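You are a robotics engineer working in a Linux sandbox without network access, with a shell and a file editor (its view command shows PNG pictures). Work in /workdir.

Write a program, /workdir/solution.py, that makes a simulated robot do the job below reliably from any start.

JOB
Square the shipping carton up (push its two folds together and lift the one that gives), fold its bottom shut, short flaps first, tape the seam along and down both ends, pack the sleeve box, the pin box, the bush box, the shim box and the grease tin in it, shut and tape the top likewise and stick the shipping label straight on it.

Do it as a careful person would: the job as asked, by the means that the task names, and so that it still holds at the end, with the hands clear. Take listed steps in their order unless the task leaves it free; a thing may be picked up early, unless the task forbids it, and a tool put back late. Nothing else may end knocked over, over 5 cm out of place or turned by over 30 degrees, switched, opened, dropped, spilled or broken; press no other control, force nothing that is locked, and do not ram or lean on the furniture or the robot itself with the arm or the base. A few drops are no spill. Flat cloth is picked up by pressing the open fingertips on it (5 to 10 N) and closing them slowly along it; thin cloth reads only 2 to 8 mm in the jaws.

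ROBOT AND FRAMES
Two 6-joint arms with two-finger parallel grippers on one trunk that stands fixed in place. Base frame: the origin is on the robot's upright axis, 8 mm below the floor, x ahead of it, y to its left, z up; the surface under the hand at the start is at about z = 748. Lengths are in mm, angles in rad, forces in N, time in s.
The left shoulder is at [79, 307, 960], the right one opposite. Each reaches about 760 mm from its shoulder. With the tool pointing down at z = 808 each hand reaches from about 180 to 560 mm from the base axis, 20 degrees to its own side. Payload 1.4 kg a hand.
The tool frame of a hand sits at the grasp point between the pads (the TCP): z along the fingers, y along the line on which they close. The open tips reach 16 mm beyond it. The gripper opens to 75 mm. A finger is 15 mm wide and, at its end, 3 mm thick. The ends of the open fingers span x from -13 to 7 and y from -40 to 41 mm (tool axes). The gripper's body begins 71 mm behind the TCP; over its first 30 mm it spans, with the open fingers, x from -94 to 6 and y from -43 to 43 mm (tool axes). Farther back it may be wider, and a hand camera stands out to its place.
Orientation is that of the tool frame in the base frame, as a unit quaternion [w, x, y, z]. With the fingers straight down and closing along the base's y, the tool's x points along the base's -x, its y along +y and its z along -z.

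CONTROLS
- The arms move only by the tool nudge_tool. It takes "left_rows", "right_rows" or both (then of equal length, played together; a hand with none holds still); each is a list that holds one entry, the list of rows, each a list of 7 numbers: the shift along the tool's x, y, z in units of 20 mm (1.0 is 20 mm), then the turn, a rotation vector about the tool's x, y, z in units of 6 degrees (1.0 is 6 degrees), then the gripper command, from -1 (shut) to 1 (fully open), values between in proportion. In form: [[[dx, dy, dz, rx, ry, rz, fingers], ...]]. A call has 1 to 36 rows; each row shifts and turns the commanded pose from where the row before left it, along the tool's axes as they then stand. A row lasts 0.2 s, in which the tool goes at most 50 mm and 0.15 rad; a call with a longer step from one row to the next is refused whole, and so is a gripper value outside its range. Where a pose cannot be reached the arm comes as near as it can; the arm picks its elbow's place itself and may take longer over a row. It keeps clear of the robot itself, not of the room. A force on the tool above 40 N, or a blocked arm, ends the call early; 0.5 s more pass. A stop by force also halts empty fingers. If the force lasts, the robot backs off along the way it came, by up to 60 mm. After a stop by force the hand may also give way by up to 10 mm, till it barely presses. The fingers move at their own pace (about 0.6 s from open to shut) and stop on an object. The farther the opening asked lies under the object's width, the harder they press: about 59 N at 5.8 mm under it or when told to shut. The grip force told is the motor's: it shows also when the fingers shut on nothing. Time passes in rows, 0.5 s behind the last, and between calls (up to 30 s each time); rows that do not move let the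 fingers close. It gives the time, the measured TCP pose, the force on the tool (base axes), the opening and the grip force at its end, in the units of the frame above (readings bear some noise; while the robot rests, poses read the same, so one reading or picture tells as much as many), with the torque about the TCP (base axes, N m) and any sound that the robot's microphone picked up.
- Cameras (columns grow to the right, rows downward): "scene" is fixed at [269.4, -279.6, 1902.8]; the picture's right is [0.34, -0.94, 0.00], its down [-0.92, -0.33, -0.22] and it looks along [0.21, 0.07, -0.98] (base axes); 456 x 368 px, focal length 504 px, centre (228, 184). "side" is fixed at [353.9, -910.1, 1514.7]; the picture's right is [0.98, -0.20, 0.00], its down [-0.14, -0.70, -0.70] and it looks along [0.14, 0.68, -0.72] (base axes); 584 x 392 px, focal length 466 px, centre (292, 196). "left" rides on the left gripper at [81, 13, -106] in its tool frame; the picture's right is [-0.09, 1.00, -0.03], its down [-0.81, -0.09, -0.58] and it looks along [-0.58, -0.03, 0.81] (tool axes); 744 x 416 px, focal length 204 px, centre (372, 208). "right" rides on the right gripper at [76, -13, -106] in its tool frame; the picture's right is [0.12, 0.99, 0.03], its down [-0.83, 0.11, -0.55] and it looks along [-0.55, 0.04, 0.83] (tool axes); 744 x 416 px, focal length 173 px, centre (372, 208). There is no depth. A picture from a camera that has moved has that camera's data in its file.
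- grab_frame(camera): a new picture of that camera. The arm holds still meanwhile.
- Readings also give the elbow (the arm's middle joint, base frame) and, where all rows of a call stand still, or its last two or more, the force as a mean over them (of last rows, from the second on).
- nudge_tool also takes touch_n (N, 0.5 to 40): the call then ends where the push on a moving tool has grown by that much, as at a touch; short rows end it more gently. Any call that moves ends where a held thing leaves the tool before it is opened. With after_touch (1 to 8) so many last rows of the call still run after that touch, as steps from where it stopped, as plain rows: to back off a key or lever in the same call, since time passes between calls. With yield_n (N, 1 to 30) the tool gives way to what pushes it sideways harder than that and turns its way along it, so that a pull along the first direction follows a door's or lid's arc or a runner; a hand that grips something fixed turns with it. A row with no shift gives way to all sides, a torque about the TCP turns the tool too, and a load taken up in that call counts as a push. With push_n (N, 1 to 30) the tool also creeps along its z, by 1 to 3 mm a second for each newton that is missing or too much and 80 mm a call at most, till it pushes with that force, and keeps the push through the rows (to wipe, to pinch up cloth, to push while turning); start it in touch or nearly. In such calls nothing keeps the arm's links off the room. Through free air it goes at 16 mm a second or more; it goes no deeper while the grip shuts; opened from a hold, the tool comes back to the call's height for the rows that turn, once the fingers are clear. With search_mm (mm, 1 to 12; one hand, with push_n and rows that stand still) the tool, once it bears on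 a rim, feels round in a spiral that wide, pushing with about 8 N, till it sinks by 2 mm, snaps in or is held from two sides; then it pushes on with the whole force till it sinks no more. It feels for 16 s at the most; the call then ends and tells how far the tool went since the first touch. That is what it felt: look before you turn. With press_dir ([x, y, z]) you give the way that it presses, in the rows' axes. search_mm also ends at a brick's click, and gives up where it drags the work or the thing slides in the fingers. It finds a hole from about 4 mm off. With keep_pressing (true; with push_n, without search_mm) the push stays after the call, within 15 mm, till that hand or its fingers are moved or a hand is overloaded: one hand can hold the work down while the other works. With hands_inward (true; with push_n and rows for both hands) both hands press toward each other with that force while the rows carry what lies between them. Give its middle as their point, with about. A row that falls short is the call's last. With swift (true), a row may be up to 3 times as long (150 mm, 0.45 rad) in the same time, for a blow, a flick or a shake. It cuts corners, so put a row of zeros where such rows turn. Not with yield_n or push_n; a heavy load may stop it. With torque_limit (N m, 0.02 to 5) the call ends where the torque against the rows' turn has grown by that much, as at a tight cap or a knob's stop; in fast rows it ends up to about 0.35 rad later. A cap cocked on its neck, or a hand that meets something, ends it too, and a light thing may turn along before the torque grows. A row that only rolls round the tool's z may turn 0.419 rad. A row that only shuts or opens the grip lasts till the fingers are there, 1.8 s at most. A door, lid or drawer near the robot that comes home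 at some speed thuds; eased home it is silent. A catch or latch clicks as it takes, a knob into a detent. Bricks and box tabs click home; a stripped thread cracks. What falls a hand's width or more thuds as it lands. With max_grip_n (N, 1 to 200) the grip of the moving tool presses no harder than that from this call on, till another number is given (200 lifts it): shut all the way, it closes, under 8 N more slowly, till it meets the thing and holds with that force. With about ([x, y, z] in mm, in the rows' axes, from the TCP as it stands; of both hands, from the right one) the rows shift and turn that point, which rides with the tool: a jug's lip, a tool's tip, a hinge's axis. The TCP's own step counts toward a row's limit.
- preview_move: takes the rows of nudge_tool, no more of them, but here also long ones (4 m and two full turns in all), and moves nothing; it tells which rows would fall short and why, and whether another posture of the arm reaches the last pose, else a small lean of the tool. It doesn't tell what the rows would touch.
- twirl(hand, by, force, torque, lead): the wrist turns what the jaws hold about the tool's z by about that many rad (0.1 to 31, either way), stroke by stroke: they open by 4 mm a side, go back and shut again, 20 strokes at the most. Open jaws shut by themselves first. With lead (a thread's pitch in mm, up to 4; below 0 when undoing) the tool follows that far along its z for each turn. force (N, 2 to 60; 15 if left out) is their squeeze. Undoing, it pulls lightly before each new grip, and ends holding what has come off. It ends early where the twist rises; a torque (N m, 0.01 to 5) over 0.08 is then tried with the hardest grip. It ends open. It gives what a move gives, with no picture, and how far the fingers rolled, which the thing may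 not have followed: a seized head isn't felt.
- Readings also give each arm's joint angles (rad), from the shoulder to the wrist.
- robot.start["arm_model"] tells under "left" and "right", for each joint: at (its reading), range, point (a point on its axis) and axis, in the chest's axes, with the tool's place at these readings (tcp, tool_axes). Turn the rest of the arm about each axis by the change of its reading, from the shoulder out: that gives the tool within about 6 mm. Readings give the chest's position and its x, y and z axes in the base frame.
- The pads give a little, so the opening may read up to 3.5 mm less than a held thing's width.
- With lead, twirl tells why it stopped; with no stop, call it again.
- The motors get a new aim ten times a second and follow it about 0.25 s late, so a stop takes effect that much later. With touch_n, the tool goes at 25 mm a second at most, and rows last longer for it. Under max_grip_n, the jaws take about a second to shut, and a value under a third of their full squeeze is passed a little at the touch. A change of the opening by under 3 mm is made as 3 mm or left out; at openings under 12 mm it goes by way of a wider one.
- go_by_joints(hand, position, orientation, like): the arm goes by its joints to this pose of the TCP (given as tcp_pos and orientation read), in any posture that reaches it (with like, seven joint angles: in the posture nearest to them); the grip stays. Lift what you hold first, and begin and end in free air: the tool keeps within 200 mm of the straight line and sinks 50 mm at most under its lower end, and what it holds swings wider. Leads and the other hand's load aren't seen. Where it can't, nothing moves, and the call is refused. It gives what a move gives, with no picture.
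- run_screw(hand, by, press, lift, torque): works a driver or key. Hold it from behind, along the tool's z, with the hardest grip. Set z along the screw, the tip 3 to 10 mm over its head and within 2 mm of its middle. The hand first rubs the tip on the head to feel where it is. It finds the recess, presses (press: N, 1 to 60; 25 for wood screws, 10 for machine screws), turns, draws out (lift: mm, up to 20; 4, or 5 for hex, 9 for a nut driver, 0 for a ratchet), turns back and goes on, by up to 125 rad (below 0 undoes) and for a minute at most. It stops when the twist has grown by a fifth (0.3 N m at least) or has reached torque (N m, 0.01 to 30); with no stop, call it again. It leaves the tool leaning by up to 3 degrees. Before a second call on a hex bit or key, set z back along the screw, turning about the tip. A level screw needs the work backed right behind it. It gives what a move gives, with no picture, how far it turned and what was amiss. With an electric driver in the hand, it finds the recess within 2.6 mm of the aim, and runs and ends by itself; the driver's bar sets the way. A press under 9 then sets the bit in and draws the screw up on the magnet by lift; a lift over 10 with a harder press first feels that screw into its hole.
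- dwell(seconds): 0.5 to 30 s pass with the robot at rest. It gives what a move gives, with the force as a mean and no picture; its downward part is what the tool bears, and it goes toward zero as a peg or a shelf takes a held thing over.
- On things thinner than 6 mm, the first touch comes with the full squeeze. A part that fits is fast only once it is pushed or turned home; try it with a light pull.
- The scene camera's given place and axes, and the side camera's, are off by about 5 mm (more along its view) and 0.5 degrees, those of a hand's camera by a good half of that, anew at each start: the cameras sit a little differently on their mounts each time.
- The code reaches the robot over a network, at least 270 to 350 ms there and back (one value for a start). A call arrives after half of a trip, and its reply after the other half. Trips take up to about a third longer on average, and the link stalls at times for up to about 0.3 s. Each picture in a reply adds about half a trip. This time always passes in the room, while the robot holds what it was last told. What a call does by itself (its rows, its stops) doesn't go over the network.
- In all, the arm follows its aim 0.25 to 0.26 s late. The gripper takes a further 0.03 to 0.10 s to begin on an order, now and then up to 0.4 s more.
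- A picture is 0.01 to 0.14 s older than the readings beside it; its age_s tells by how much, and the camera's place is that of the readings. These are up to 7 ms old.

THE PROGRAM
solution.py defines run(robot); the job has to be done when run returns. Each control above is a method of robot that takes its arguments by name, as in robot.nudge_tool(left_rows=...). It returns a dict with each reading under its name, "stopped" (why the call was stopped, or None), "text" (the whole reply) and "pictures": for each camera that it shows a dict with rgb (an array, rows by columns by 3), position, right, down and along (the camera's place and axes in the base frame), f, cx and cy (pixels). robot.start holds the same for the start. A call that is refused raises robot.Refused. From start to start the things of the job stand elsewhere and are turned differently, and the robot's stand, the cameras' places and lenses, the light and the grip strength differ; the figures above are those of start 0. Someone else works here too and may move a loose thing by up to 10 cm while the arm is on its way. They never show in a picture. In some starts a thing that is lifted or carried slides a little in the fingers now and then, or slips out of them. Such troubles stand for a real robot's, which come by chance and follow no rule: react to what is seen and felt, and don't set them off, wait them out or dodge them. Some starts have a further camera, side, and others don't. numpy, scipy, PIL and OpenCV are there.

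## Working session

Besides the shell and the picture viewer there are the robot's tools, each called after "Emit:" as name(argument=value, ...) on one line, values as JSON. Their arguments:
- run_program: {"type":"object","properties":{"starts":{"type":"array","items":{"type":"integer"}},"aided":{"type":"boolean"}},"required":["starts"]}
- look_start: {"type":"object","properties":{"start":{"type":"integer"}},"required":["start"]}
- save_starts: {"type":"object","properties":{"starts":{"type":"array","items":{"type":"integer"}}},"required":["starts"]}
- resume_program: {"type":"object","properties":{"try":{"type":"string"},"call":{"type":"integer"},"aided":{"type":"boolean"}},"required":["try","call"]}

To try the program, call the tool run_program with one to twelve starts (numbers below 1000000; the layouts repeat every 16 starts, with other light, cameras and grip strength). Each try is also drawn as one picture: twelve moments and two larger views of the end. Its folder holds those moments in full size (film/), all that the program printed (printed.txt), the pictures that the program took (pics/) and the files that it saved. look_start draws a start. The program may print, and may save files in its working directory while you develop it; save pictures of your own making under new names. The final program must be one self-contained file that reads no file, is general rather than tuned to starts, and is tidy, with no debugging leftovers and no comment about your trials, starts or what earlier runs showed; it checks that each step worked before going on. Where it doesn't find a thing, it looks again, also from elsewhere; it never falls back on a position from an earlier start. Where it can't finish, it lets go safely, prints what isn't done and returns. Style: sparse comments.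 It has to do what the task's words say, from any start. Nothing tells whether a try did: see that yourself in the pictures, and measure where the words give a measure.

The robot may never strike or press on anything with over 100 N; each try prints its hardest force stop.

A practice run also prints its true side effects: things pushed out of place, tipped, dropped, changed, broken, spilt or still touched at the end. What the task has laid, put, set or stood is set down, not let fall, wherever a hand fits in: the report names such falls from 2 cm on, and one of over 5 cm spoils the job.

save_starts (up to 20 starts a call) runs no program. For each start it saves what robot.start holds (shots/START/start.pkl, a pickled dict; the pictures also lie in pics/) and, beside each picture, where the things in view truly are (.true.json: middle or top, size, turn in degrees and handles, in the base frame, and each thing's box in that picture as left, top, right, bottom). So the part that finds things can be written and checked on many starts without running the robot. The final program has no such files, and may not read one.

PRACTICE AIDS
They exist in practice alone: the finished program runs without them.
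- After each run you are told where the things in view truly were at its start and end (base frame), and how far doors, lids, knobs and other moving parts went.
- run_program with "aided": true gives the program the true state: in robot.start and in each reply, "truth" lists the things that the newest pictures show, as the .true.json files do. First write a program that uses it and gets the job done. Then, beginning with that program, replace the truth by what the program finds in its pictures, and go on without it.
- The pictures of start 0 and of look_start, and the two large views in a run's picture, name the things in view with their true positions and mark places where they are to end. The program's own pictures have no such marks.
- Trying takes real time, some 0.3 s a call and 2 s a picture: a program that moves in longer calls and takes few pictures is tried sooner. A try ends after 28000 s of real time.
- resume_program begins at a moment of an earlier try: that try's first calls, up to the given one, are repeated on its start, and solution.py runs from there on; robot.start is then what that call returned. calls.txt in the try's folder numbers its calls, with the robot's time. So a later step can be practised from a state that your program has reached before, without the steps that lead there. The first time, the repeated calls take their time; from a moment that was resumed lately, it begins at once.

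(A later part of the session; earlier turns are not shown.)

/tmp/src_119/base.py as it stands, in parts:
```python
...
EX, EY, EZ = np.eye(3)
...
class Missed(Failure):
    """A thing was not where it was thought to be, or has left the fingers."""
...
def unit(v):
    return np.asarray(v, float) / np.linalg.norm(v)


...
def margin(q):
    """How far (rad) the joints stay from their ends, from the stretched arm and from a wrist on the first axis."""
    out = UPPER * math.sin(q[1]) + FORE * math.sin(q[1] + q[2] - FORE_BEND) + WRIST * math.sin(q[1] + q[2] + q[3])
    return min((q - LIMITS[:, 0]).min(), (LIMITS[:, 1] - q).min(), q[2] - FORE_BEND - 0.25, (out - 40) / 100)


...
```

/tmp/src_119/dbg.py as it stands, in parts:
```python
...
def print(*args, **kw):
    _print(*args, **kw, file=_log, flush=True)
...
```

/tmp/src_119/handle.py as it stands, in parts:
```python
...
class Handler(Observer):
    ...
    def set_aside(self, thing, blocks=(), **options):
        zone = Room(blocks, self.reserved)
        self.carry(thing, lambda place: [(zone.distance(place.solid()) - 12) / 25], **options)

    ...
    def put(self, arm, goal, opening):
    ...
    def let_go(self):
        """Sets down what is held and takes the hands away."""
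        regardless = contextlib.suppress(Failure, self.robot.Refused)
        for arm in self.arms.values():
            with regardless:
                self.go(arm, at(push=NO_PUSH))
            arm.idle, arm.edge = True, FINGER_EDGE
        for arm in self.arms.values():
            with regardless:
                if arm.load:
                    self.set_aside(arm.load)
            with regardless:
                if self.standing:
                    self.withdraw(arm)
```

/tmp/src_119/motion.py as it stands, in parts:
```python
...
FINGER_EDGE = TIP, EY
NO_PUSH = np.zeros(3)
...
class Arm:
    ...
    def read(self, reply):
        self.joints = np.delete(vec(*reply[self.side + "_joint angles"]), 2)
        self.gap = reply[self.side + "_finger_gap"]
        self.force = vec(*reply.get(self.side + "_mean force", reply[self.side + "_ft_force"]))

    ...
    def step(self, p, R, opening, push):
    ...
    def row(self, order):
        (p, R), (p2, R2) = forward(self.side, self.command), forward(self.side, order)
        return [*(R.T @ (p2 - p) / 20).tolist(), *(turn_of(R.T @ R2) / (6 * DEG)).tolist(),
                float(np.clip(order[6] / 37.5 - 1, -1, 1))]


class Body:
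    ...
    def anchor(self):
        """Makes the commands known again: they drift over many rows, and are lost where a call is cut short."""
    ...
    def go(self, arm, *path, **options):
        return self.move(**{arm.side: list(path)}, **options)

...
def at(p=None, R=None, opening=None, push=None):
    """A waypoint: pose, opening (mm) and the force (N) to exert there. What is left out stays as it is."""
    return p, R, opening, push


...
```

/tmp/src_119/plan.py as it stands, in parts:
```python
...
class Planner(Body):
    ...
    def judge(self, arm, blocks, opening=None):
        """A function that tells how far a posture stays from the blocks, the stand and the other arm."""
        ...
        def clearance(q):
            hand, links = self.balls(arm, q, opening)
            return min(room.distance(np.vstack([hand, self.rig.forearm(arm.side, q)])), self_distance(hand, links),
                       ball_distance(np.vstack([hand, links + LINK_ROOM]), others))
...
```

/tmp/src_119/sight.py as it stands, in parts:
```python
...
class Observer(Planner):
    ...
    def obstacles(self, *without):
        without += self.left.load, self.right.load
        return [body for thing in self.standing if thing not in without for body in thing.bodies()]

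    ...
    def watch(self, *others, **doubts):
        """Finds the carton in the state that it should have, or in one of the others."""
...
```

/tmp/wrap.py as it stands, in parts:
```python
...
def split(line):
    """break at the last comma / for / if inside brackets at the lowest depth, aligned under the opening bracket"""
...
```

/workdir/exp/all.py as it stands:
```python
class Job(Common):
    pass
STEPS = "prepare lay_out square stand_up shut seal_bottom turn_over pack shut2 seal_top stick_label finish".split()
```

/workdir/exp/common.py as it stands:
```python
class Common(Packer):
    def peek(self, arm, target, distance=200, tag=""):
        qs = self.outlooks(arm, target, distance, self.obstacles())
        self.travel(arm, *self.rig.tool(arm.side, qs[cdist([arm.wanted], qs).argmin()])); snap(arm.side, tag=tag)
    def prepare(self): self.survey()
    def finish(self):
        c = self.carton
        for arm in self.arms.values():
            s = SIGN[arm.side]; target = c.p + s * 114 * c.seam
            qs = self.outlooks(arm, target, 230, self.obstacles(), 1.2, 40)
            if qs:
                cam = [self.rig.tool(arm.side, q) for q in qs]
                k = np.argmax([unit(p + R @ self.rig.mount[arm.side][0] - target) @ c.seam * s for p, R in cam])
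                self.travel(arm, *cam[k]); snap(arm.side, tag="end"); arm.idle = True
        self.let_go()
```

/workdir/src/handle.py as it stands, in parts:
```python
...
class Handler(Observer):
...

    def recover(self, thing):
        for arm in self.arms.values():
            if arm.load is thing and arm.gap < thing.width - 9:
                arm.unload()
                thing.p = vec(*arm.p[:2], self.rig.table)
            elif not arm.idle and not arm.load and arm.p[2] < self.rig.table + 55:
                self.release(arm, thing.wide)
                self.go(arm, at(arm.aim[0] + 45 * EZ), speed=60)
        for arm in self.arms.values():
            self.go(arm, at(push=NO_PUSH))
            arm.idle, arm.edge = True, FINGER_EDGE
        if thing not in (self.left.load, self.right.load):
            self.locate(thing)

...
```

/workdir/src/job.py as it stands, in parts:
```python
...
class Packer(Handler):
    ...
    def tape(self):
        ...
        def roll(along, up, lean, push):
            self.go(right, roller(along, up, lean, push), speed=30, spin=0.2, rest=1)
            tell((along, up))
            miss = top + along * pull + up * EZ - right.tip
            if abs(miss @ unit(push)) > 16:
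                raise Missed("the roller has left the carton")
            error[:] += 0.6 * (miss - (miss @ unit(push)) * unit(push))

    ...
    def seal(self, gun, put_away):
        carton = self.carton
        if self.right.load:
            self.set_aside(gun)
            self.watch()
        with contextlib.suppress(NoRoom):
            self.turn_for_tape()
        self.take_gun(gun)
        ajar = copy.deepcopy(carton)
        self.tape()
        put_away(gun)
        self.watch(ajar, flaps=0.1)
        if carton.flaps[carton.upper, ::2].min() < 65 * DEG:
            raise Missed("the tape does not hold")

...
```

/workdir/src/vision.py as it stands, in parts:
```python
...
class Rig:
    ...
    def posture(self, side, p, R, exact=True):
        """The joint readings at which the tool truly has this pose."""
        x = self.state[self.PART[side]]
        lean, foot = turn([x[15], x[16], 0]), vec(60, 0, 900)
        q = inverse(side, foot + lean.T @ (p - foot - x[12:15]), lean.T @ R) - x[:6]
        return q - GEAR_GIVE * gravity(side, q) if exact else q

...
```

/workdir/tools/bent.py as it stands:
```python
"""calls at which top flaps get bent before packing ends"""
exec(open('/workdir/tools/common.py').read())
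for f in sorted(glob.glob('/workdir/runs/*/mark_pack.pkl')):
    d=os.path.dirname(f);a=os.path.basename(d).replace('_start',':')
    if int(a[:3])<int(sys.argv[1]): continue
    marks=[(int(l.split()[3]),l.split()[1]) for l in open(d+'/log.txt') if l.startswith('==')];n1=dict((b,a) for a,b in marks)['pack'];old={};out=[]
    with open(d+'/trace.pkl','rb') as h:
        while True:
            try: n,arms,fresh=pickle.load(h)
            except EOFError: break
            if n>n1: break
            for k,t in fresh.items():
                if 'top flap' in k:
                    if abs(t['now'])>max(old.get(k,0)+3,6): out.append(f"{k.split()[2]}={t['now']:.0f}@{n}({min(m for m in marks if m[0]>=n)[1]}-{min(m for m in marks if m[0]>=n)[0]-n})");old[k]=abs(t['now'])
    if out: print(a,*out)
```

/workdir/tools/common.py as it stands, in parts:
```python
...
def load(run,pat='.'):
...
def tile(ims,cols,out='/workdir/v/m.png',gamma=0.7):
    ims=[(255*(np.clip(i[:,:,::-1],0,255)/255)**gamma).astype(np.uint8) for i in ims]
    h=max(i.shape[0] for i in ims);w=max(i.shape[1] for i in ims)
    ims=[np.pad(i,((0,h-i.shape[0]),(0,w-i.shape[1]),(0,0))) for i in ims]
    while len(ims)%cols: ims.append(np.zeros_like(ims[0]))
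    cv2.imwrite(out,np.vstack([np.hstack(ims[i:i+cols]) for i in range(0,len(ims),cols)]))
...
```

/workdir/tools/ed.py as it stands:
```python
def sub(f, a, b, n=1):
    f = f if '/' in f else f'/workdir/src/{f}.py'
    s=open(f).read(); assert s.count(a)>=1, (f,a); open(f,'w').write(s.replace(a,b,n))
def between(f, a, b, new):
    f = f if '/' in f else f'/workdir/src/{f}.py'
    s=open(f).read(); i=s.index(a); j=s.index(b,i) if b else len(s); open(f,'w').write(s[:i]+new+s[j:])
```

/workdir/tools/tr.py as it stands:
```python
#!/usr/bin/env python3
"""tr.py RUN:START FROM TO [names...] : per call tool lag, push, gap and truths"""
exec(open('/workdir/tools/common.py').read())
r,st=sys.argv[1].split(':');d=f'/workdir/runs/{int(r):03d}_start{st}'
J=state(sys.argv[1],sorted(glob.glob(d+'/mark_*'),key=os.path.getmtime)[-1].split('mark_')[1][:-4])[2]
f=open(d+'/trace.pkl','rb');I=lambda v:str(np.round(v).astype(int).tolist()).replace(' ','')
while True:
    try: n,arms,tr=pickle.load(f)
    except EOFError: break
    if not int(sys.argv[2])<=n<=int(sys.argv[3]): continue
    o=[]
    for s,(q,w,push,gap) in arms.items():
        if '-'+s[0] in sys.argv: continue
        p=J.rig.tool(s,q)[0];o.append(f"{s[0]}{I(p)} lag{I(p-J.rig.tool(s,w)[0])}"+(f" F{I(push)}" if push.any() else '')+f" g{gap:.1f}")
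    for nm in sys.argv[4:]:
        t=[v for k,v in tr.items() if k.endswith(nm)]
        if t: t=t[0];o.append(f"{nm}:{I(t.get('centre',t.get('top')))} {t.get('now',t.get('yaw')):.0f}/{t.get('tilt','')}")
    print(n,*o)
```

```bash
cd /workdir && python3 tools/tr.py 120:243 283 318 "carton inside" "front bottom flap" "back bottom flap" -r | sed -E 's/ (front|back) bottom flap:\[[^]]*\]//g; s/carton inside://' | awk '{k=$0; sub(/^[0-9]+ /,"",k); if(k!=p)print; p=k}' | cut -c1-140
```

```text
283 l[399,-233,1002] lag[-3,-6,4] g69.7 [465,-265,911] -47/ 51/ 52/
284 l[402,-230,1003] lag[1,-3,5] g69.7 [465,-265,911] -47/ 51/ 52/
285 l[402,-227,994] lag[1,0,-4] g69.7 [465,-265,911] -47/ 51/ 52/
286 l[402,-227,993] lag[1,0,-5] g69.7 [465,-265,911] -47/ 51/ 52/
287 l[403,-229,1005] lag[1,-2,7] g69.7 [465,-265,911] -47/ 51/ 52/
288 l[400,-226,924] lag[-2,1,-12] F[0,0,-16] g49.7 [464,-264,911] -46/ 90/ 90/
289 l[400,-226,924] lag[-1,1,-12] F[0,0,-16] g49.7 [464,-264,911] -46/ 90/ 90/
291 l[405,-234,942] lag[3,-7,6] F[0,0,-16] g49.7 [464,-264,911] -46/ 78/ 80/
292 l[408,-238,949] lag[3,-4,7] g49.7 [464,-264,911] -46/ 71/ 74/
296 l[408,-238,949] lag[4,-4,8] g49.7 [464,-264,911] -46/ 70/ 74/
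298 l[409,-239,950] lag[4,-5,8] g49.7 [464,-264,911] -46/ 70/ 73/
300 l[409,-239,951] lag[4,-5,10] g49.7 [464,-264,911] -46/ 70/ 73/
312 l[270,429,1000] lag[0,-1,0] g49.7 [444,-268,911] -38/ 53/ 53/
313 l[401,-229,994] lag[-1,-2,-4] g69.7 [444,-268,911] -38/ 53/ 53/
314 l[400,-230,996] lag[-1,-3,-2] g69.7 [444,-268,911] -38/ 53/ 53/
315 l[401,-229,997] lag[-1,-2,-1] g69.7 [444,-268,911] -38/ 53/ 53/
316 l[400,-226,990] lag[-2,1,-8] g69.7 [444,-268,911] -38/ 53/ 53/
317 l[402,-229,1004] lag[0,-2,6] g69.7 [444,-268,911] -38/ 53/ 53/
318 l[397,-218,931] lag[-4,9,-5] F[0,0,-16] g49.7 [437,-274,911] -36/ 67/ 57/
```

```bash
cd /workdir && sed -n 60,241p src/plan.py
```

```text
def self_distance(hand, links):
    """How far an arm stays from the stand and from its own shoulder."""
    return min(STAND.distance(hand) - 3, STAND.distance(links[7:-1]) - 28,
               ball_distance(hand, links[[0, 1, 2, 3, 4, -1]]) + 8)


class Planner(Body):
    def balls(self, arm, q, opening=None):
        own = np.vstack([hand_balls(arm.opening if opening is None else opening), arm.carried])
        return placed(own, *self.rig.tool(arm.side, q, weight=USUAL_WEIGHT)), arm_balls(arm.side, q)

    def partner(self, arm):
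        return self.left if arm is self.right else self.right

    def judge(self, arm, blocks, opening=None):
        """A function that tells how far a posture stays from the blocks, the stand and the other arm."""
        room, partner = Room(blocks), self.partner(arm)
        hand2, links2 = self.balls(partner, partner.wanted)
        others = np.vstack([hand2, links2 + LINK_ROOM])

        def clearance(q):
            hand, links = self.balls(arm, q, opening)
            return min(room.distance(np.vstack([hand, self.rig.forearm(arm.side, q)])), self_distance(hand, links),
                       ball_distance(np.vstack([hand, links + LINK_ROOM]), others))
        return clearance

    def comfort(self, blocks, poses, clutter, floor):
        """How freely the arms stand at these poses: 1 is ample, under 0 they touch something or fall short."""
        postures = {side: self.rig.posture(side, *pose[:2], exact=False) for side, pose in poses.items()}
        worst = min(map(margin, postures.values())) / 0.3
        if worst <= floor:
            return worst
        room, real, commanded = Room(blocks, clutter), [], []
        for side, q in postures.items():
            arm, (p, R, opening, push) = self.arms[side], at(*poses[side])
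            own = np.vstack([hand_balls(opening), arm.carried])
            from_tips = np.linalg.norm((own[:, :3] - arm.edge[0]) @ (np.eye(3) - np.outer(*2 * arm.edge[1:])), axis=1)
            hand, links = placed(own, p, R), arm_balls(side, q)
            worst = min(worst, (room.distances(hand) / np.clip(0.12 * from_tips, 1, 15))[from_tips > 14].min(),
                        room.distance(self.rig.forearm(side, q)) / 20, self_distance(hand, links) / 20)
            real.append(np.vstack([hand, links + LINK_ROOM]))
            if push is not None and push.any():
                strain = arm.strain(q, R, push)
                hand, links = placed(own, *forward(side, q + strain)), arm_balls(side, q + strain)
                worst = min(worst, margin(q + strain) / 0.15, self_distance(hand, links) / 20,
                            4.3 - 4 * np.abs(strain).max() / MOST_STRAIN)
            commanded.append(np.vstack([hand, links + LINK_ROOM]))
        if len(commanded) > 1 and self.right.load:
            worst = min(worst, (ball_distance(*commanded) - 8) / 20)
        return min(worst, ball_distance(*real) / 20) if len(real) > 1 else worst

    def search(self, plan, low, high, clutter, targets=(0.7, 0.5, 0.35, 0.25, 0.2)):
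        """Varies the style of a plan, which yields blocks with poses or ratings, till it is comfortable."""
        clutter = np.array(clutter)

        def rate(style, bound):
            cost, worst = 0.0, 1.0
            for step in plan(*style):
                if isinstance(step, tuple):
                    step = self.comfort(*step, clutter, 1 - (bound - cost) ** (1 / 8))
                cost, worst = cost + max(0, 1 - step) ** 8, min(worst, step)
                if cost >= 0.9999 * bound:
                    return math.inf, worst
            return cost, worst

        low, high, chance = vec(*low), vec(*high), np.random.default_rng(0)
        results, seeds, size = [], [(low + high) / 2], len(low)
        for enough in targets:
            lowest, stride = math.inf, None
            for attempt in range(len(seeds) + 60 * size):
                if attempt < len(seeds):
                    style = seeds[attempt]
                else:
                    if stride is None:
                        reach = min(attempt / 100 + 0.05, chance.choice([0.02, 0.06, 0.15, 0.5]))
                        stride = chance.normal(0, reach, size) * (chance.permutation(size) <= chance.integers(size))
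                    style = np.clip(best + (high - low) * stride, low, high)
                cost, worst = rate(style, lowest)
                if cost < lowest:
                    best, lowest, value = style, cost, worst
                else:
                    stride = None
                if value >= 0.9:
                    break
            results.append((value, *best))
            if max(results)[0] >= enough:
                break
            seeds = chance.uniform(low, high, (25 * size, size))
        return max(results)

    def swept(self, steps, side):
        """The balls of one arm at all poses of a plan."""
        poses = [step[1][side] for step in steps if isinstance(step, tuple) and side in step[1]]
        parts = [part for p, R, opening, *_ in poses
                 for part in self.balls(self.arms[side], self.rig.posture(side, p, R), opening)]
        return np.vstack([np.zeros((0, 4)), *parts])

    def adopt(self, plan, found, what, least=0.1):
        """The style that was found for a plan. An idle arm makes way for it."""
        value, *style = found
        note(what, vec(*style), round(value, 2), explain(plan(*style), value))
        if value < least:
            raise NoRoom(f"there is no room to {what}")
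        for arm in self.arms.values():
            other = self.swept(plan(*style), self.partner(arm).side)
            if arm.idle and len(other) and ball_distance(np.vstack(self.balls(arm, arm.wanted)), other) < 60:
                self.withdraw(arm)
        return style

    def route(self, arm, goal, clearance, seed):
        """Postures that lead to the goal with ample clearance, or with less where there is no such way."""
        start, side, ample = arm.wanted, arm.side, 32
        ends = [(forward(side, q)[0], clearance(q) - 1.5) for q in (start, goal)]
        tightest = min(0.05, margin(start), margin(goal)) - 0.02

        def free(a, b):
            count = 2 + int(np.abs((b - a) * (500, 500, 400, 250, 180, 120)).max() / 14)
            for t in sorted(np.arange(1, count + 1) / count, key=lambda t: (t * 2.618) % 1):
                q = a + t * (b - a)
                p = forward(side, q)[0]
                needed = min(ample, *(room + 0.2 * np.linalg.norm(p - end) for end, room in ends))
                if margin(q) < tightest or q[1:4].sum() < 0.5 or clearance(q) < needed:
                    return False
            return True

        if free(start, goal):
            return [goal]
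        chance = np.random.default_rng(seed)
        trees = [[(start, None)], [(goal, None)]]
        for attempt in range(3000):
            ample = max(15, 32 - attempt / 20)
            own, far = trees[attempt % 2], trees[1 - attempt % 2]
            node = own[0 if attempt < 8 else chance.integers(len(own))]
            p, R = forward(side, node[0])
            wild = min(1, attempt // 2 / 12)
            lift = EZ * chance.uniform(1 - wild, 1) - R[:, 2] * chance.uniform(0, wild)
            q = inverse(side, p + 90 * (lift + chance.normal(0, 0.4 * wild, 3)), R)
            if attempt > 100 and chance.random() < 0.5:
                q = node[0] + chance.normal((0, -0.15, 0, -0.1, 0, 0), 0.2)
            q = q + chance.uniform(0, wild) * (far[0][0] - q) * (chance.random(6) < 0.3)
            q = np.clip(q, LIMITS[:, 0] + (0.08, 0.08, 0.55, 0.08, 0.08, 0.08), LIMITS[:, 1] - 0.08)
            if not free(node[0], q):
                continue
            own.append((q, node))
            for target in sorted(far, key=lambda n: np.abs(n[0] - q).sum())[:2]:
                if free(q, target[0]):
                    halves = []
                    for link in (own[-1], target):
                        halves.append([])
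                        while link:
                            halves[-1].append(link[0])
                            link = link[1]
                    path = halves[attempt % 2][::-1] + halves[1 - attempt % 2]
                    for k in range(len(path) - 2, 0, -1):
                        if free(path[k - 1], path[k + 1]):
                            del path[k]
                    return path[1:]
        return None

    def travel(self, arm, p, R, opening=None, blocks=None):
        """Goes round everything to a pose."""
        goal, partner = self.rig.posture(arm.side, p, R), self.partner(arm)
        if margin(goal) < -0.1:
            raise Failure(f"the {arm.side} arm does not reach {p.round()}")
        arm.idle = False
        for attempt in range(3):
            gap = ball_distance(np.vstack(self.balls(arm, goal)), np.vstack(self.balls(partner, partner.wanted)))
            if partner.idle and (attempt or gap < 50):
                self.withdraw(partner)
            clearance = self.judge(arm, self.obstacles() if blocks is None else blocks, opening)
            path = clearance(goal) > -6 and self.route(arm, goal, clearance, attempt)
            if path and not self.swing(**{arm.side: [(*self.rig.tool(arm.side, q), opening) for q in path]}):
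                return
            note("travel again", arm.side, bool(path), round(clearance(arm.wanted)), round(clearance(goal)))
        raise Failure(f"the {arm.side} arm finds no free way to {p.round()}")

    def withdraw(self, *arms):
        for arm in arms:
            s = SIGN[arm.side]
            home = vec(270, -430 * s, 1000)
            if np.linalg.norm(arm.aim[0] - home) > 20:
                self.travel(arm, home, turn(-0.45 * s * EZ) @ turn(2.9 * EY))
```

```bash
cd /workdir && python3 - <<'EOF'
import glob,re,numpy as np
M={}
for f in glob.glob('/workdir/runs/1[012]?_*/log.txt'):
    if '243' in f: continue
    for m in re.finditer(r'^  \((-?\d+), (-?\d+)\) \[ *(\S+) +(\S+) +([^ \]]+)',open(f).read(),re.M):
        a,u,*t=map(float,m.groups());M.setdefault((a,u),[]).append(np.linalg.norm(np.array(t)-(a,u,0)))
print({k:(len(v),round(max(v))) for k,v in sorted(M.items())})
L=[re.findall(r'^label (\S+) \[ *(\S+) +(\S+).*\] (\S+)',open(f).read(),re.M) for f in sorted(glob.glob('/workdir/runs/1[012]?_*/log.txt'))];L=np.array([l[0] for l in L if l],float)
print(len(L),np.sort(L[:,1]).round().astype(int).tolist(),np.sort(L[:,3]).round().astype(int).tolist(),np.abs(L[:,2]).max())
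EOF
python3 - <<'EOF'
exec(open('/workdir/tools/common.py').read())
ims=[]
for a in ('120:245','120:244','120:246'):
    v=load(a,'label')[0];ims.append(cv2.resize(v.rgb,None,fx=.55,fy=.55));print(v.file)
tile(ims,3)
EOF
```

```text
{(-126.0, -10.0): (85, 16), (-80.0, 12.0): (85, 11), (-45.0, 12.0): (85, 15), (0.0, 12.0): (85, 8), (50.0, 12.0): (85, 9), (88.0, 12.0): (85, 9), (126.0, -57.0): (37, 10), (126.0, -54.0): (7, 9), (126.0, -47.0): (36, 9), (126.0, -34.0): (63, 11), (126.0, -32.0): (18, 80), (126.0, -12.0): (22, 49)}
37 [-6, -5, -5, -4, -3, -2, -2, -2, -1, 0, 0, 0, 2, 2, 2, 2, 2, 2, 2, 3, 3, 3, 3, 3, 4, 4, 4, 4, 4, 4, 4, 5, 5, 5, 5, 10, 26] [-3, -1, -1, -1, -1, -1, -1, 0, 0, 0, 0, 0, 0, 0, 0, 0, 0, 0, 0, 0, 0, 0, 0, 0, 0, 0, 0, 0, 0, 0, 0, 0, 1, 1, 1, 1, 1] 5.7
0769_left_label
0852_left_label
0769_left_label
```

View /workdir/v/m.png

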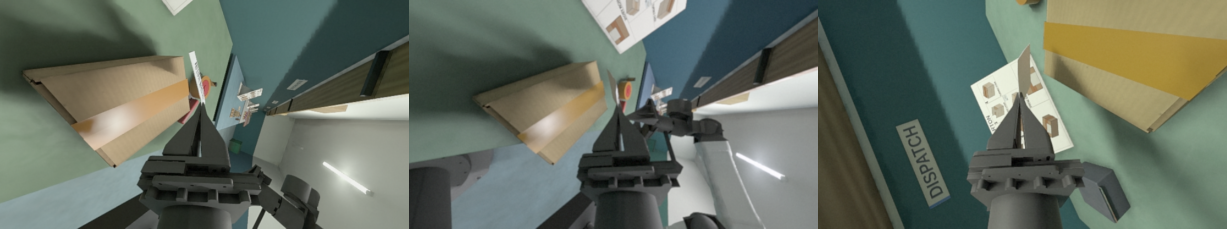

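```bash
cd /workdir && python3 - <<'EOF'
exec(open('/workdir/tools/ed.py').read())
sub('handle',"""    def recover(self, thing):
""","""    def ease_off(self, arm):
        \"\"\"Ends a push, and lifts the hand straight off what it touches.\"\"\"
        clearance, (p, R) = self.judge(arm, self.obstacles()), arm.aim

        def freedom(up):
            q = self.rig.posture(arm.side, p + up * EZ, R, exact=False)
            return not up or margin(q) > 0, min(10, clearance(q))

        self.go(arm, at(push=NO_PUSH), at(p + max(range(0, 100, 10), key=freedom) * EZ), speed=60)
        arm.idle, arm.edge = True, FINGER_EDGE

    def recover(self, thing):
""")
sub('handle',"""            self.go(arm, at(push=NO_PUSH))
            arm.idle, arm.edge = True, FINGER_EDGE
        if thing not in""","""            self.ease_off(arm)
        if thing not in""")
sub('handle',"""                self.go(arm, at(push=NO_PUSH))
            arm.idle, arm.edge = True, FINGER_EDGE
""","""                self.ease_off(arm)
""")
sub('job',"""            self.set_aside(gun)
            self.watch()
""","""            self.set_aside(gun)
        self.watch()
""")
sub('job',"""            if abs(miss @ unit(push)) > 16:
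                raise Missed("the roller has left the carton")""","""            if abs(miss @ unit(push)) > 16 or np.linalg.norm(miss[:2]) > 30:
                raise Missed("the roller does not follow the seam")""")
EOF
sed -n 1,58p src/plan.py | grep -n -A22 'class Room'; cat dry.py | head -120
```

```text
34:class Room:
35-    """Blocks that the arms have to keep off."""
36-
37-    def __init__(self, *groups):
38-        blocks = np.concatenate([np.reshape(blocks, (-1, 8, 3)) for blocks in groups])
39-        edges = (blocks[:, (4, 2, 1)] - blocks[:, :1]).swapaxes(0, 1)
40-        self.half = np.linalg.norm(edges, axis=2, keepdims=True) / 2
41-        self.axes = edges / self.half / 2
42-        self.middle = (self.axes * blocks[:, 0]).sum(2, keepdims=True) + self.half
43-
44-    def distance(self, balls):
45-        return self.distances(balls).min()
46-
47-    def distances(self, balls):
48-        beyond = np.abs(self.axes @ balls[:, :3].T - self.middle) - self.half
49-        return (np.sqrt((np.maximum(beyond, 0) ** 2).sum(0)) + np.minimum(beyond.max(0), 0)).min(0) - balls[:, 3]
50-
51-
52-def ball_distance(a, b):
53-    return (cdist(a[:, :3], b[:, :3]) - a[:, 3:] - b[:, 3]).min()
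54-
55-
56-LINK_ROOM = vec(0, 0, 0, 20)
#!/usr/bin/env python3
"""dry.py L[/M]... : ideal rehearsal of the whole job on layout L (things) with table pose of layout M; -v verbose"""
exec(open('/workdir/tools/db.py').read())
import traceback
V='-v' in sys.argv
fit=lambda views,shape,guess,*a,**k:(np.array(guess,float),.8)
ang=inhand=lambda *a:''
snap=lambda *a,**k:0;evidence=lambda *a:np.ones(1)
Thing.seek=Carton.seek=Carton.check_flap=lambda *a:.6
Carton.reveals=lambda *a:slice(None)
class FakeView:
    def __init__(s,rig,name): s.rig,s.name=rig,name
    colours=np.full((2,2),RED)
    def mask(s,b): return s.colours>0
class P(Packer):
    def prepare(s): pass
    def finish(s): s.let_go()
    def pin_down(s,*a): return super().pin_down(*a[:2],False)
    heard=property(lambda s:11*['rip']+['snap'],lambda s,v:0)
    def view(s,c): return FakeView(s.rig,c)
    def take(s,arm,thing,hold):
        arm.floor=thing.width;super().take(arm,thing,hold)
    def put(s,arm,*a):
        super().put(arm,*a);arm.floor=0
exec(open('/workdir/tools/stubs.py').read())
def read(s,reply,old=Arm.read):
    old(s,reply);s.gap=max(s.gap,getattr(s,'floor',0))
Arm.read=read
def check(arm,*a,step=Arm.step):
    o=step(arm,*a);m=margin(arm.wanted)
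    if m<0 and step_name not in flagged: flagged.add(step_name);out.append(f'REACH:{step_name}:{arm.side[0]}:'+traceback.extract_stack()[-5].name+np.array2string(arm.wanted,precision=2))
    return o
Arm.step=check
def note(*a):
    if len(a)==4 and isinstance(a[2],float) and isinstance(a[3],str) and ' ' in a[0]:
        if V: print(*a,flush=True)
        w=a[0].split()
        if w[0]=='move' and w[2]!='carton': out.append(w[2][:2].upper()+('' if a[2]>.5 else '%d'%(10*a[2])))
        elif w[0]!='take' or a[2]<.5: out.append(w[0][:3]+('' if a[2]>.7 else '%d'%(10*a[2])))
    elif a and isinstance(a[0],str) and a[0] in('site','cannot'): out.append(f'{a[0]}{a[1]}{a[2]}')
    elif a and isinstance(a[0],str) and a[0]=='travel again': out.append('AGAIN')
if os.environ.get('X'): exec(open(os.environ['X']).read())
import cProfile,pstats;PR=cProfile.Profile()
if '-p' in sys.argv: PR.enable()
for L in [a for a in sys.argv[1:] if a[0]!='-']:
    J=scene(int(L.split(':')[1])%16 if ':' in L else int(L.split('/')[0]),P);out=[];flagged=set();t0=time.time()
    if '/' in L:
        p,R,_=DB[int(L.split('/')[1])]['things']['table'];p=vec(*p[:2],J.bench.p[2]);D=R@J.bench.R.T;o=J.bench.p
        for t in J.standing: t.p,t.R=p+D@(t.p-o),D@t.R
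    names=open('/workdir/exp/all.py').read().split('"')[-2].split();opt=dict(a[2:].split('=',1) for a in sys.argv if a[:2]=='--');key='/tmp/dry/'+L.replace('/','_')+'_'
    os.makedirs('/tmp/dry',exist_ok=True);J.robot.start={};J.robot.r.pop('pictures');J.last=J.robot.r
    if ':' in L:
        r,st,mk=L.split(':');bot=J.robot;vars(J).update(vars(state(f'{r}:{st}',mk)[2]));J.robot=bot;J.last=bot.r
        for a in J.arms.values(): a.floor=a.load.width if a.load else 0
        names=names[names.index(opt.pop('from')):] if 'from' in opt else names[names.index(mk)+1:]
        if 'do' in opt: exec(opt['do'])
    if 'from' in opt: J=pickle.load(open(key+opt['from'],'rb'));names=names[names.index(opt['from']):]
    if 'to' in opt: names=names[:names.index(opt['to'])+1]
    try:
        for step_name in names:
            pickle.dump(J,open(key+step_name,'wb'));getattr(J,step_name.rstrip('2'))()
    except Failure as e: out.append(f'FAIL {step_name}: {e}')
    except Exception as e: out.append(f'CRASH {step_name}: {e!r} line {traceback.extract_tb(e.__traceback__)[-1][1:3]}')
    tile([plot(J,L,.4)],1,key+'end.png',gamma=1)
    print(L,*out,f"{J.robot.n}c {J.robot.r['time_s']:.0f}s cpu{time.time()-t0:.0f}",flush=True)
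if '-p' in sys.argv: pstats.Stats(PR).sort_stats('cumtime').print_stats('<string>',24)
```

```bash
cd /workdir && python3 - <<'EOF'
s=open('/workdir/src/handle.py').read()
a=s.index("        regardless = contextlib")
s=s[:a]+'''        for step in (self.ease_off, lambda arm: arm.load and self.set_aside(arm.load), self.withdraw):
            for arm in self.arms.values() if self.standing else ():
                with contextlib.suppress(Failure, self.robot.Refused):
                    step(arm)
'''
open('/workdir/src/handle.py','w').write(s)
EOF
./build.py exp/all.py 120:243 shut
```

```text
resume try 120_start243 call 240
```

Emit:
resume_program(try="120_start243", call=240, aided=true)

```text
start 243: the program ran to its end; ended at 1819 s after 595 calls; force stops 0; side effects: none; picture: runs/121_start243/film.png
truly, at the start (base frame, mm): shipping carton middle [473.0, -289.0, 747.0], turned -96.0 degrees; sleeve box middle [374.0, -108.0, 758.0], turned 51.0 degrees; shipping carton inside top [432.0, -285.0, 824.0], turned -96.0 degrees; pin box middle [400.0, 45.0, 758.0], turned 171.0 degrees; bush box middle [559.0, 116.0, 760.0], turned -34.0 degrees; shim box middle [371.0, 155.0, 757.0], turned -122.0 degrees; grease tin middle [493.0, 13.0, 760.0], turned -44.0 degrees; shipping label middle [621.0, -55.0, 820.0], turned -68.0 degrees; shipping carton left bottom flap middle [395.0, -246.0, 753.0], turned to 0.0 degrees (shut 90.0, open 0.0); shipping carton front bottom flap middle [388.0, -280.0, 747.0], turned to 0.0 degrees (shut 90.0, open 0.0); shipping carton left wall middle [477.0, -254.0, 753.0], turned to 2.0 degrees (shut 90.0, open 0.0); shipping carton back bottom flap middle [373.0, -429.0, 756.0], turned to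 0.0 degrees (shut 90.0, open 0.0); shipping carton back wall middle [459.0, -438.0, 756.0], turned to 178.0 degrees (shut 90.0, open 0.0); shipping carton left top flap middle [559.0, -262.0, 753.0], turned to 0.0 degrees (shut 90.0, open 0.0); shipping carton front top flap middle [559.0, -297.0, 747.0], turned to 0.0 degrees (shut 90.0, open 0.0); shipping carton back top flap middle [545.0, -447.0, 756.0], turned to 0.0 degrees (shut 90.0, open 0.0)
truly, at the end (base frame, mm): shipping carton middle [521.0, -210.0, 795.0], turned -48.0 degrees; sleeve box middle [438.0, -228.0, 765.0], turned 132.0 degrees; shipping carton inside top [464.0, -262.0, 753.0], turned -48.0 degrees; pin box middle [500.0, -297.0, 765.0], turned 133.0 degrees; bush box middle [424.0, -213.0, 793.0], turned 131.0 degrees; shim box middle [512.0, -312.0, 791.0], turned 132.0 degrees; grease tin middle [468.0, -264.0, 793.0], turned 87.0 degrees; shipping label middle [493.0, -244.0, 845.0], turned -137.0 degrees; shipping carton back top flap middle [437.0, -289.0, 843.0], turned to 90.1 degrees (shut 90.0, open 0.0); shipping carton back wall middle [409.0, -315.0, 795.0], turned to 90.9 degrees (shut 90.0, open 0.0); shipping carton right top flap middle [514.0, -318.0, 839.0], turned to 90.0 degrees (shut 90.0, open 0.0); shipping carton left top flap middle [416.0, -208.0, 839.0], turned to 90.0 degrees (shut 90.0, open 0.0); shipping carton front top flap middle [493.0, -236.0, 843.0], turned to 90.3 degrees (shut 90.0, open 0.0); shipping carton back bottom flap middle [437.0, -289.0, 747.0], turned to 90.0 degrees (shut 90.0, open 0.0); shipping carton left wall middle [390.0, -180.0, 795.0], turned to 89.1 degrees (shut 90.0, open 0.0); shipping carton left bottom flap middle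 [416.0, -208.0, 751.0], turned to 89.7 degrees (shut 90.0, open 0.0)
truly, parts that move: shipping carton left bottom flap turns from 90 (shut) to 0 (open) degrees: 0 at the start, -0.1 to 148.3 on the way, 89.7 at the end; shipping carton front bottom flap turns from 90 (shut) to 0 (open) degrees: 0 at the start, 0 to 90.3 on the way, 90 at the end; shipping carton left wall turns from 90 (shut) to 0 (open) degrees: 2 at the start, 2 to 135 on the way, 89.1 at the end; shipping carton back bottom flap turns from 90 (shut) to 0 (open) degrees: 0 at the start, -1.2 to 90.3 on the way, 90 at the end; shipping carton back wall turns from 90 (shut) to 0 (open) degrees: 178 at the start, 45 to 178 on the way, 90.9 at the end; shipping carton left top flap turns from 90 (shut) to 0 (open) degrees: 0 at the start, -1 to 103 on the way, 90 at the end; shipping carton front top flap turns from 90 (shut) to 0 (open) degrees: 0 at the start, -0.3 to 90.3 on the way, 90.3 at the end; shipping carton back top flap turns from 90 (shut) to 0 (open) degrees: 0 at the start, 0 to 90.3 on the way, 90.1 at the end
```

```bash
cd /workdir; for d in runs/121_*; do echo == $d; grep -E 'MISSED|FAIL|SHORT|STOP|ASTRAY|^label' $d/log.txt | cut -c1-130; done; grep -A5 'MISSED the tape' runs/121_*/log.txt | cut -c1-150
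```

```text
== runs/121_start243
STOP 426 stopped in row 4 (right hand): the held thing left the tool; the commanded pose is now the measured one
MISSED the sleeve box has slipped out of the fingers
STOP 533 stopped in row 5 (right hand): the held thing left the tool; the commanded pose is now the measured one
MISSED the grease tin has slipped out of the fingers
SHORT 765  row 16 (row 16: the arm would meet the robot's body; short by 26.0 mm and 0.07 rad)
label 0.71 [ -1.2  -4.8 -99.9] -0.9
```

```bash
cd /workdir && grep -B5 -A6 'SHORT' runs/121_*/log.txt | cut -c1-170; python3 tools/tr.py 121:243 763 770 "tape gun" | cut -c1-190; grep -c SHORT runs/1[012]?_*/log.txt | grep -v ':0'; sed -n 1,33p src/plan.py
```

```text
  (126, np.float64(-19.298974970866766)) [120.7 -19.8  -5.3]  in [465, -263, 753, -48] tilt 90 ['heard: rip']
  (126, -34) [120.8 -32.8  -1.4]  in [465, -263, 753, -48] tilt 90 ['heard: rip']
  (126, -47) [121.3 -45.1   0.6]  in [465, -263, 753, -48] tilt 90 ['heard: rip']
  cut [243.1 -45.7   3.2]  in [465, -263, 753, -48] tilt 90 ['heard: snap']
move the tape gun [  42.  -139.3   -0.1  -12.   -12.     7. ] 0.43 -7.39 4r ball[42, -24, 21]@[437, -692, 773] | 0.04 3r ball[42, -24, 21]@[437, -692, 823] | 0.43 3r J6
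SHORT 765  row 16 (row 16: the arm would meet the robot's body; short by 26.0 mm and 0.07 rad)
travel again right True 134 48
  seat [-1.  -0.1 -0.2] 0.79
  put [-0.2 -4.9 -0.3]
  guesses [[0.45, 0.06], [0.45, 0.03], [0.46, 0.02], [0.59, 0.55], [0.45, 0.03], [0.47, 0.1]]
  tape gun [ 443.6 -701.4    7.5] 0.59 0.55 1.000
watch [ 449.9 -276.5  797.7] [-0.8  1.4] -0.1 89.1 [89. 90. 89. 90.] [0.93, 0.9, 0.81] w=89.1 in [465, -263, 753, -48] tilt 90
763 l[472,-208,843] lag[6,-3,-17] F[0,0,-22] g0.0 r[301,-87,996] lag[-1,2,-3] g21.9 tape gun:[322,-99,948] -59/88
764 l[463,-205,896] lag[-3,1,-5] g0.0 r[301,-87,996] lag[-1,2,-3] g21.9 tape gun:[322,-99,948] -60/88
765 l[462,-203,895] lag[-5,3,-6] g0.0 r[78,23,1350] lag[-316,745,535] g21.9 tape gun:[90,28,1297] 133/98
766 l[462,-203,894] lag[0,0,-1] g0.0 r[79,22,1350] lag[-315,745,535] g21.9 tape gun:[89,28,1297] 134/98
767 l[462,-203,894] lag[0,0,-1] g0.0 r[78,20,1332] lag[0,-3,-18] g21.9 tape gun:[89,22,1279] 148/94
768 l[266,429,1002] lag[-4,-1,2] g0.0 r[78,20,1329] lag[0,-2,-22] g21.9 tape gun:[89,21,1276] 150/93
769 l[266,429,1002] lag[-4,-1,2] g0.0 r[421,-710,835] lag[27,13,20] g21.9 tape gun:[494,-669,833] 14/4
770 l[266,429,1002] lag[-4,-1,2] g0.0 r[391,-727,820] lag[-3,-5,5] g21.9 tape gun:[468,-692,820] 8/1
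runs/101_start94/log.txt:1
runs/102_start104/log.txt:3
runs/121_start243/log.txt:1
FINGER = np.vstack([np.linspace((5.5, 1.5, 14, 1.5), (2, 5.5, -20, 5.5), 7),
                    np.linspace((-1.5, 1.5, 14, 1.5), (-28, 5.5, -20, 5.5), 8),
                    np.linspace((-13, 5, -15, 5), (-22, 9, -40, 9), 3),
                    np.linspace((0, 7, -30, 7), (-8, 16, -58, 16), 3),
                    np.linspace((-36, 7, -30, 7), (-45, 16, -58, 16), 3),
                    [(-28, 16, -58, 16), (-62, 10, -54, 10), (-82, 10, -62, 10)]])
PALM = np.vstack([[(x, y, -81, 14) for x in np.linspace(-85, -4, 5) for y in np.linspace(-34, 34, 4)],
                  np.linspace((-44, 0, -105, 31), (-44, 0, -185, 33), 4),
                  np.linspace((0, 0, -127, 13), (70, 0, -127, 13), 5)])


@functools.lru_cache
def hand_balls(opening):
    """The hand as balls (x, y, z, radius) in the tool's axes."""
    finger = FINGER + (0, opening / 2, 0, 0)
    return np.vstack([finger, finger * (1, -1, 1, 1), PALM, [(88, y, -120, 20) for y in (-14, 14)]])


def arm_balls(side, q):
    shoulder, elbow, wrist, hand = arm_points(side, q)
    radial, pitch = vec(math.cos(q[0]), SIGN[side] * math.sin(q[0]), 0), q[1] + q[2]
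    bow = elbow - 60 * (math.cos(pitch) * radial - math.sin(pitch) * EZ)
    motor = hand - 67 * (math.cos(pitch + q[3]) * radial - math.sin(pitch + q[3]) * EZ)
    shares = np.arange(7)[:, None] / 6
    points = np.vstack([shoulder + shares * (elbow - shoulder), bow + shares * (wrist - bow),
                        (wrist + motor) / 2, motor, (wrist + hand) / 2, (60, -300 * SIGN[side], 930)])
    return np.column_stack([points, [48] + [38] * 5 + [46] + [36] * 8 + [30, 36, 45]])


def placed(balls, p, R):
    return np.column_stack([p + balls[:, :3] @ R.T, balls[:, 3]])
```

```bash
cd /workdir && cat > exp/retry.py <<'EOF'
class Job(Common):
    once = 0
    def raise_gun(self, arm):
        super().raise_gun(arm)
        self.once += 1
        if self.once == 1:
            self.put(arm, self.gun, self.gun.wide)
            self.anchor()
            raise Missed("test")
STEPS = "prepare lay_out square stand_up shut seal_bottom".split()
EOF
./build.py exp/retry.py 120:243 shut
```

```text
resume try 120_start243 call 240
```

Emit:
resume_program(try="120_start243", call=240, aided=true)

```text
start 243: the program ran to its end; ended at 824 s after 144 calls; force stops 0; side effects: none; picture: runs/122_start243/film.png
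truly, at the start (base frame, mm): shipping carton middle [473.0, -289.0, 747.0], turned -96.0 degrees; sleeve box middle [374.0, -108.0, 758.0], turned 51.0 degrees; shipping carton inside top [432.0, -285.0, 824.0], turned -96.0 degrees; pin box middle [400.0, 45.0, 758.0], turned 171.0 degrees; bush box middle [559.0, 116.0, 760.0], turned -34.0 degrees; shim box middle [371.0, 155.0, 757.0], turned -122.0 degrees; grease tin middle [493.0, 13.0, 760.0], turned -44.0 degrees; shipping label middle [621.0, -55.0, 820.0], turned -68.0 degrees; shipping carton left bottom flap middle [395.0, -246.0, 753.0], turned to 0.0 degrees (shut 90.0, open 0.0); shipping carton front bottom flap middle [388.0, -280.0, 747.0], turned to 0.0 degrees (shut 90.0, open 0.0); shipping carton left wall middle [477.0, -254.0, 753.0], turned to 2.0 degrees (shut 90.0, open 0.0); shipping carton back bottom flap middle [373.0, -429.0, 756.0], turned to 0.0 degrees (shut 90.0, open 0.0); shipping carton back wall middle [459.0, -438.0, 756.0], turned to 178.0 degrees (shut 90.0, open 0.0); shipping carton left top flap middle [559.0, -262.0, 753.0], turned to 0.0 degrees (shut 90.0, open 0.0); shipping carton front top flap middle [559.0, -297.0, 747.0], turned to 0.0 degrees (shut 90.0, open 0.0); shipping carton back top flap middle [545.0, -447.0, 756.0], turned to 0.0 degrees (shut 90.0, open 0.0)
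truly, at the end (base frame, mm): shipping carton middle [407.0, -316.0, 869.0], turned -46.0 degrees; sleeve box middle [392.0, 247.0, 758.0], turned 71.0 degrees; shipping carton inside top [462.0, -262.0, 911.0], turned -46.0 degrees; pin box middle [526.0, 276.0, 758.0], turned 147.0 degrees; bush box middle [559.0, 116.0, 760.0], turned -34.0 degrees; shim box middle [371.0, 155.0, 757.0], turned -122.0 degrees; grease tin middle [482.0, 207.0, 760.0], turned -16.0 degrees; shipping label middle [621.0, -55.0, 820.0], turned -68.0 degrees; shipping carton left bottom flap middle [412.0, -212.0, 913.0], turned to 90.1 degrees (shut 90.0, open 0.0); shipping carton front bottom flap middle [435.0, -289.0, 917.0], turned to 90.2 degrees (shut 90.0, open 0.0); shipping carton back bottom flap middle [493.0, -238.0, 917.0], turned to 90.3 degrees (shut 90.0, open 0.0); shipping carton left wall middle [386.0, -183.0, 869.0], turned to 88.4 degrees (shut 90.0, open 0.0); shipping carton right bottom flap middle [516.0, -316.0, 913.0], turned to 90.0 degrees (shut 90.0, open 0.0); shipping carton back wall middle [520.0, -212.0, 869.0], turned to 91.6 degrees (shut 90.0, open 0.0); shipping carton left top flap middle [387.0, -184.0, 787.0], turned to 1.3 degrees (shut 90.0, open 0.0); shipping carton right wall middle [542.0, -344.0, 869.0], turned to 88.4 degrees (shut 90.0, open 0.0)
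truly, parts that move: shipping carton left bottom flap turns from 90 (shut) to 0 (open) degrees: 0 at the start, 0 to 90.1 on the way, 90.1 at the end; shipping carton front bottom flap turns from 90 (shut) to 0 (open) degrees: 0 at the start, 0 to 90.3 on the way, 90.2 at the end; shipping carton left wall turns from 90 (shut) to 0 (open) degrees: 2 at the start, 2 to 92.4 on the way, 88.4 at the end; shipping carton back bottom flap turns from 90 (shut) to 0 (open) degrees: 0 at the start, 0 to 90.3 on the way, 90.3 at the end; shipping carton back wall turns from 90 (shut) to 0 (open) degrees: 178 at the start, 87.6 to 178 on the way, 91.6 at the end; shipping carton left top flap turns from 90 (shut) to 0 (open) degrees: 0 at the start, 0 to 1.3 on the way, 1.3 at the end; shipping carton front top flap turns from 90 (shut) to 0 (open) degrees: 0 at the start, 0 to 0.9 on the way, 0.8 at the end; shipping carton back top flap turns from 90 (shut) to 0 (open) degrees: 0 at the start, 0 to 1.7 on the way, 0.8 at the end
```

```bash
cd /workdir; grep -A9 'MISSED' runs/122_*/log.txt | cut -c1-150; tail -2 runs/122_*/log.txt | cut -c1-150
```

```text
MISSED test
  guesses [[0.45, 0.02], [0.58, 0.46], [0.49, 0.04], [0.49, 0.17], [0.47, 0.08], [0.46, 0.02]]
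  tape gun [ 412.9 -653.9 -105.8] 0.58 0.46 1.000
watch [ 450.6 -274.4  872.2] [-0.2  5.9] 1.5 88.7 [50. 89. 51. 88.] [0.83, 0.79] w=88.4 in [463, -263, 911, -46] tilt 90
take the tape gun [180.] 0.78 
  hover 0.68 [0.9 1.9 0. ]
  down [-1.   0.8 -1.6]
  took -0.1 [ 0.9  0.5 -1.1] [-23.8  22.2  24.3] tilt 0
tape the seam [ 65.   15.8  62.   50.   50.  -36.3  63.1 -34.6] 0.96 
  raised 24742 0.0 [ 1.8 -0.6  2.7] [-24.2  23.   24. ] tilt 0
watch [ 448.4 -276.7  872.2] [-2.2 -2.4] 0.2 88.6 [89. 90. 89. 90.] [0.92, 0.88, 0.79] w=88.4 in [462, -262, 911, -46] tilt 90
== seal_bottom call 384 t 820 ...............(snap)
```

```bash
cd /workdir && cat > tools/rep <<'EOF'
#!/bin/bash
cd /workdir; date
for d in runs/$1_*; do echo "== ${d##*start}" $(grep -E 'MISSED|FAIL|SHORT|ASTRAY|limit at|^label' $d/log.txt | sed -E 's/MISSED the //; s/ out of the fingers//; s/stopped in row.*limit at//; s/\(the readings.*//' | cut -c1-150 | tr '\n' ';'); done
python3 tools/drops.py $1 | tail -n +6; echo; python3 tools/bent.py $1
EOF
chmod +x tools/rep; ./build.py exp/all.py
```

```text
(no output)
```

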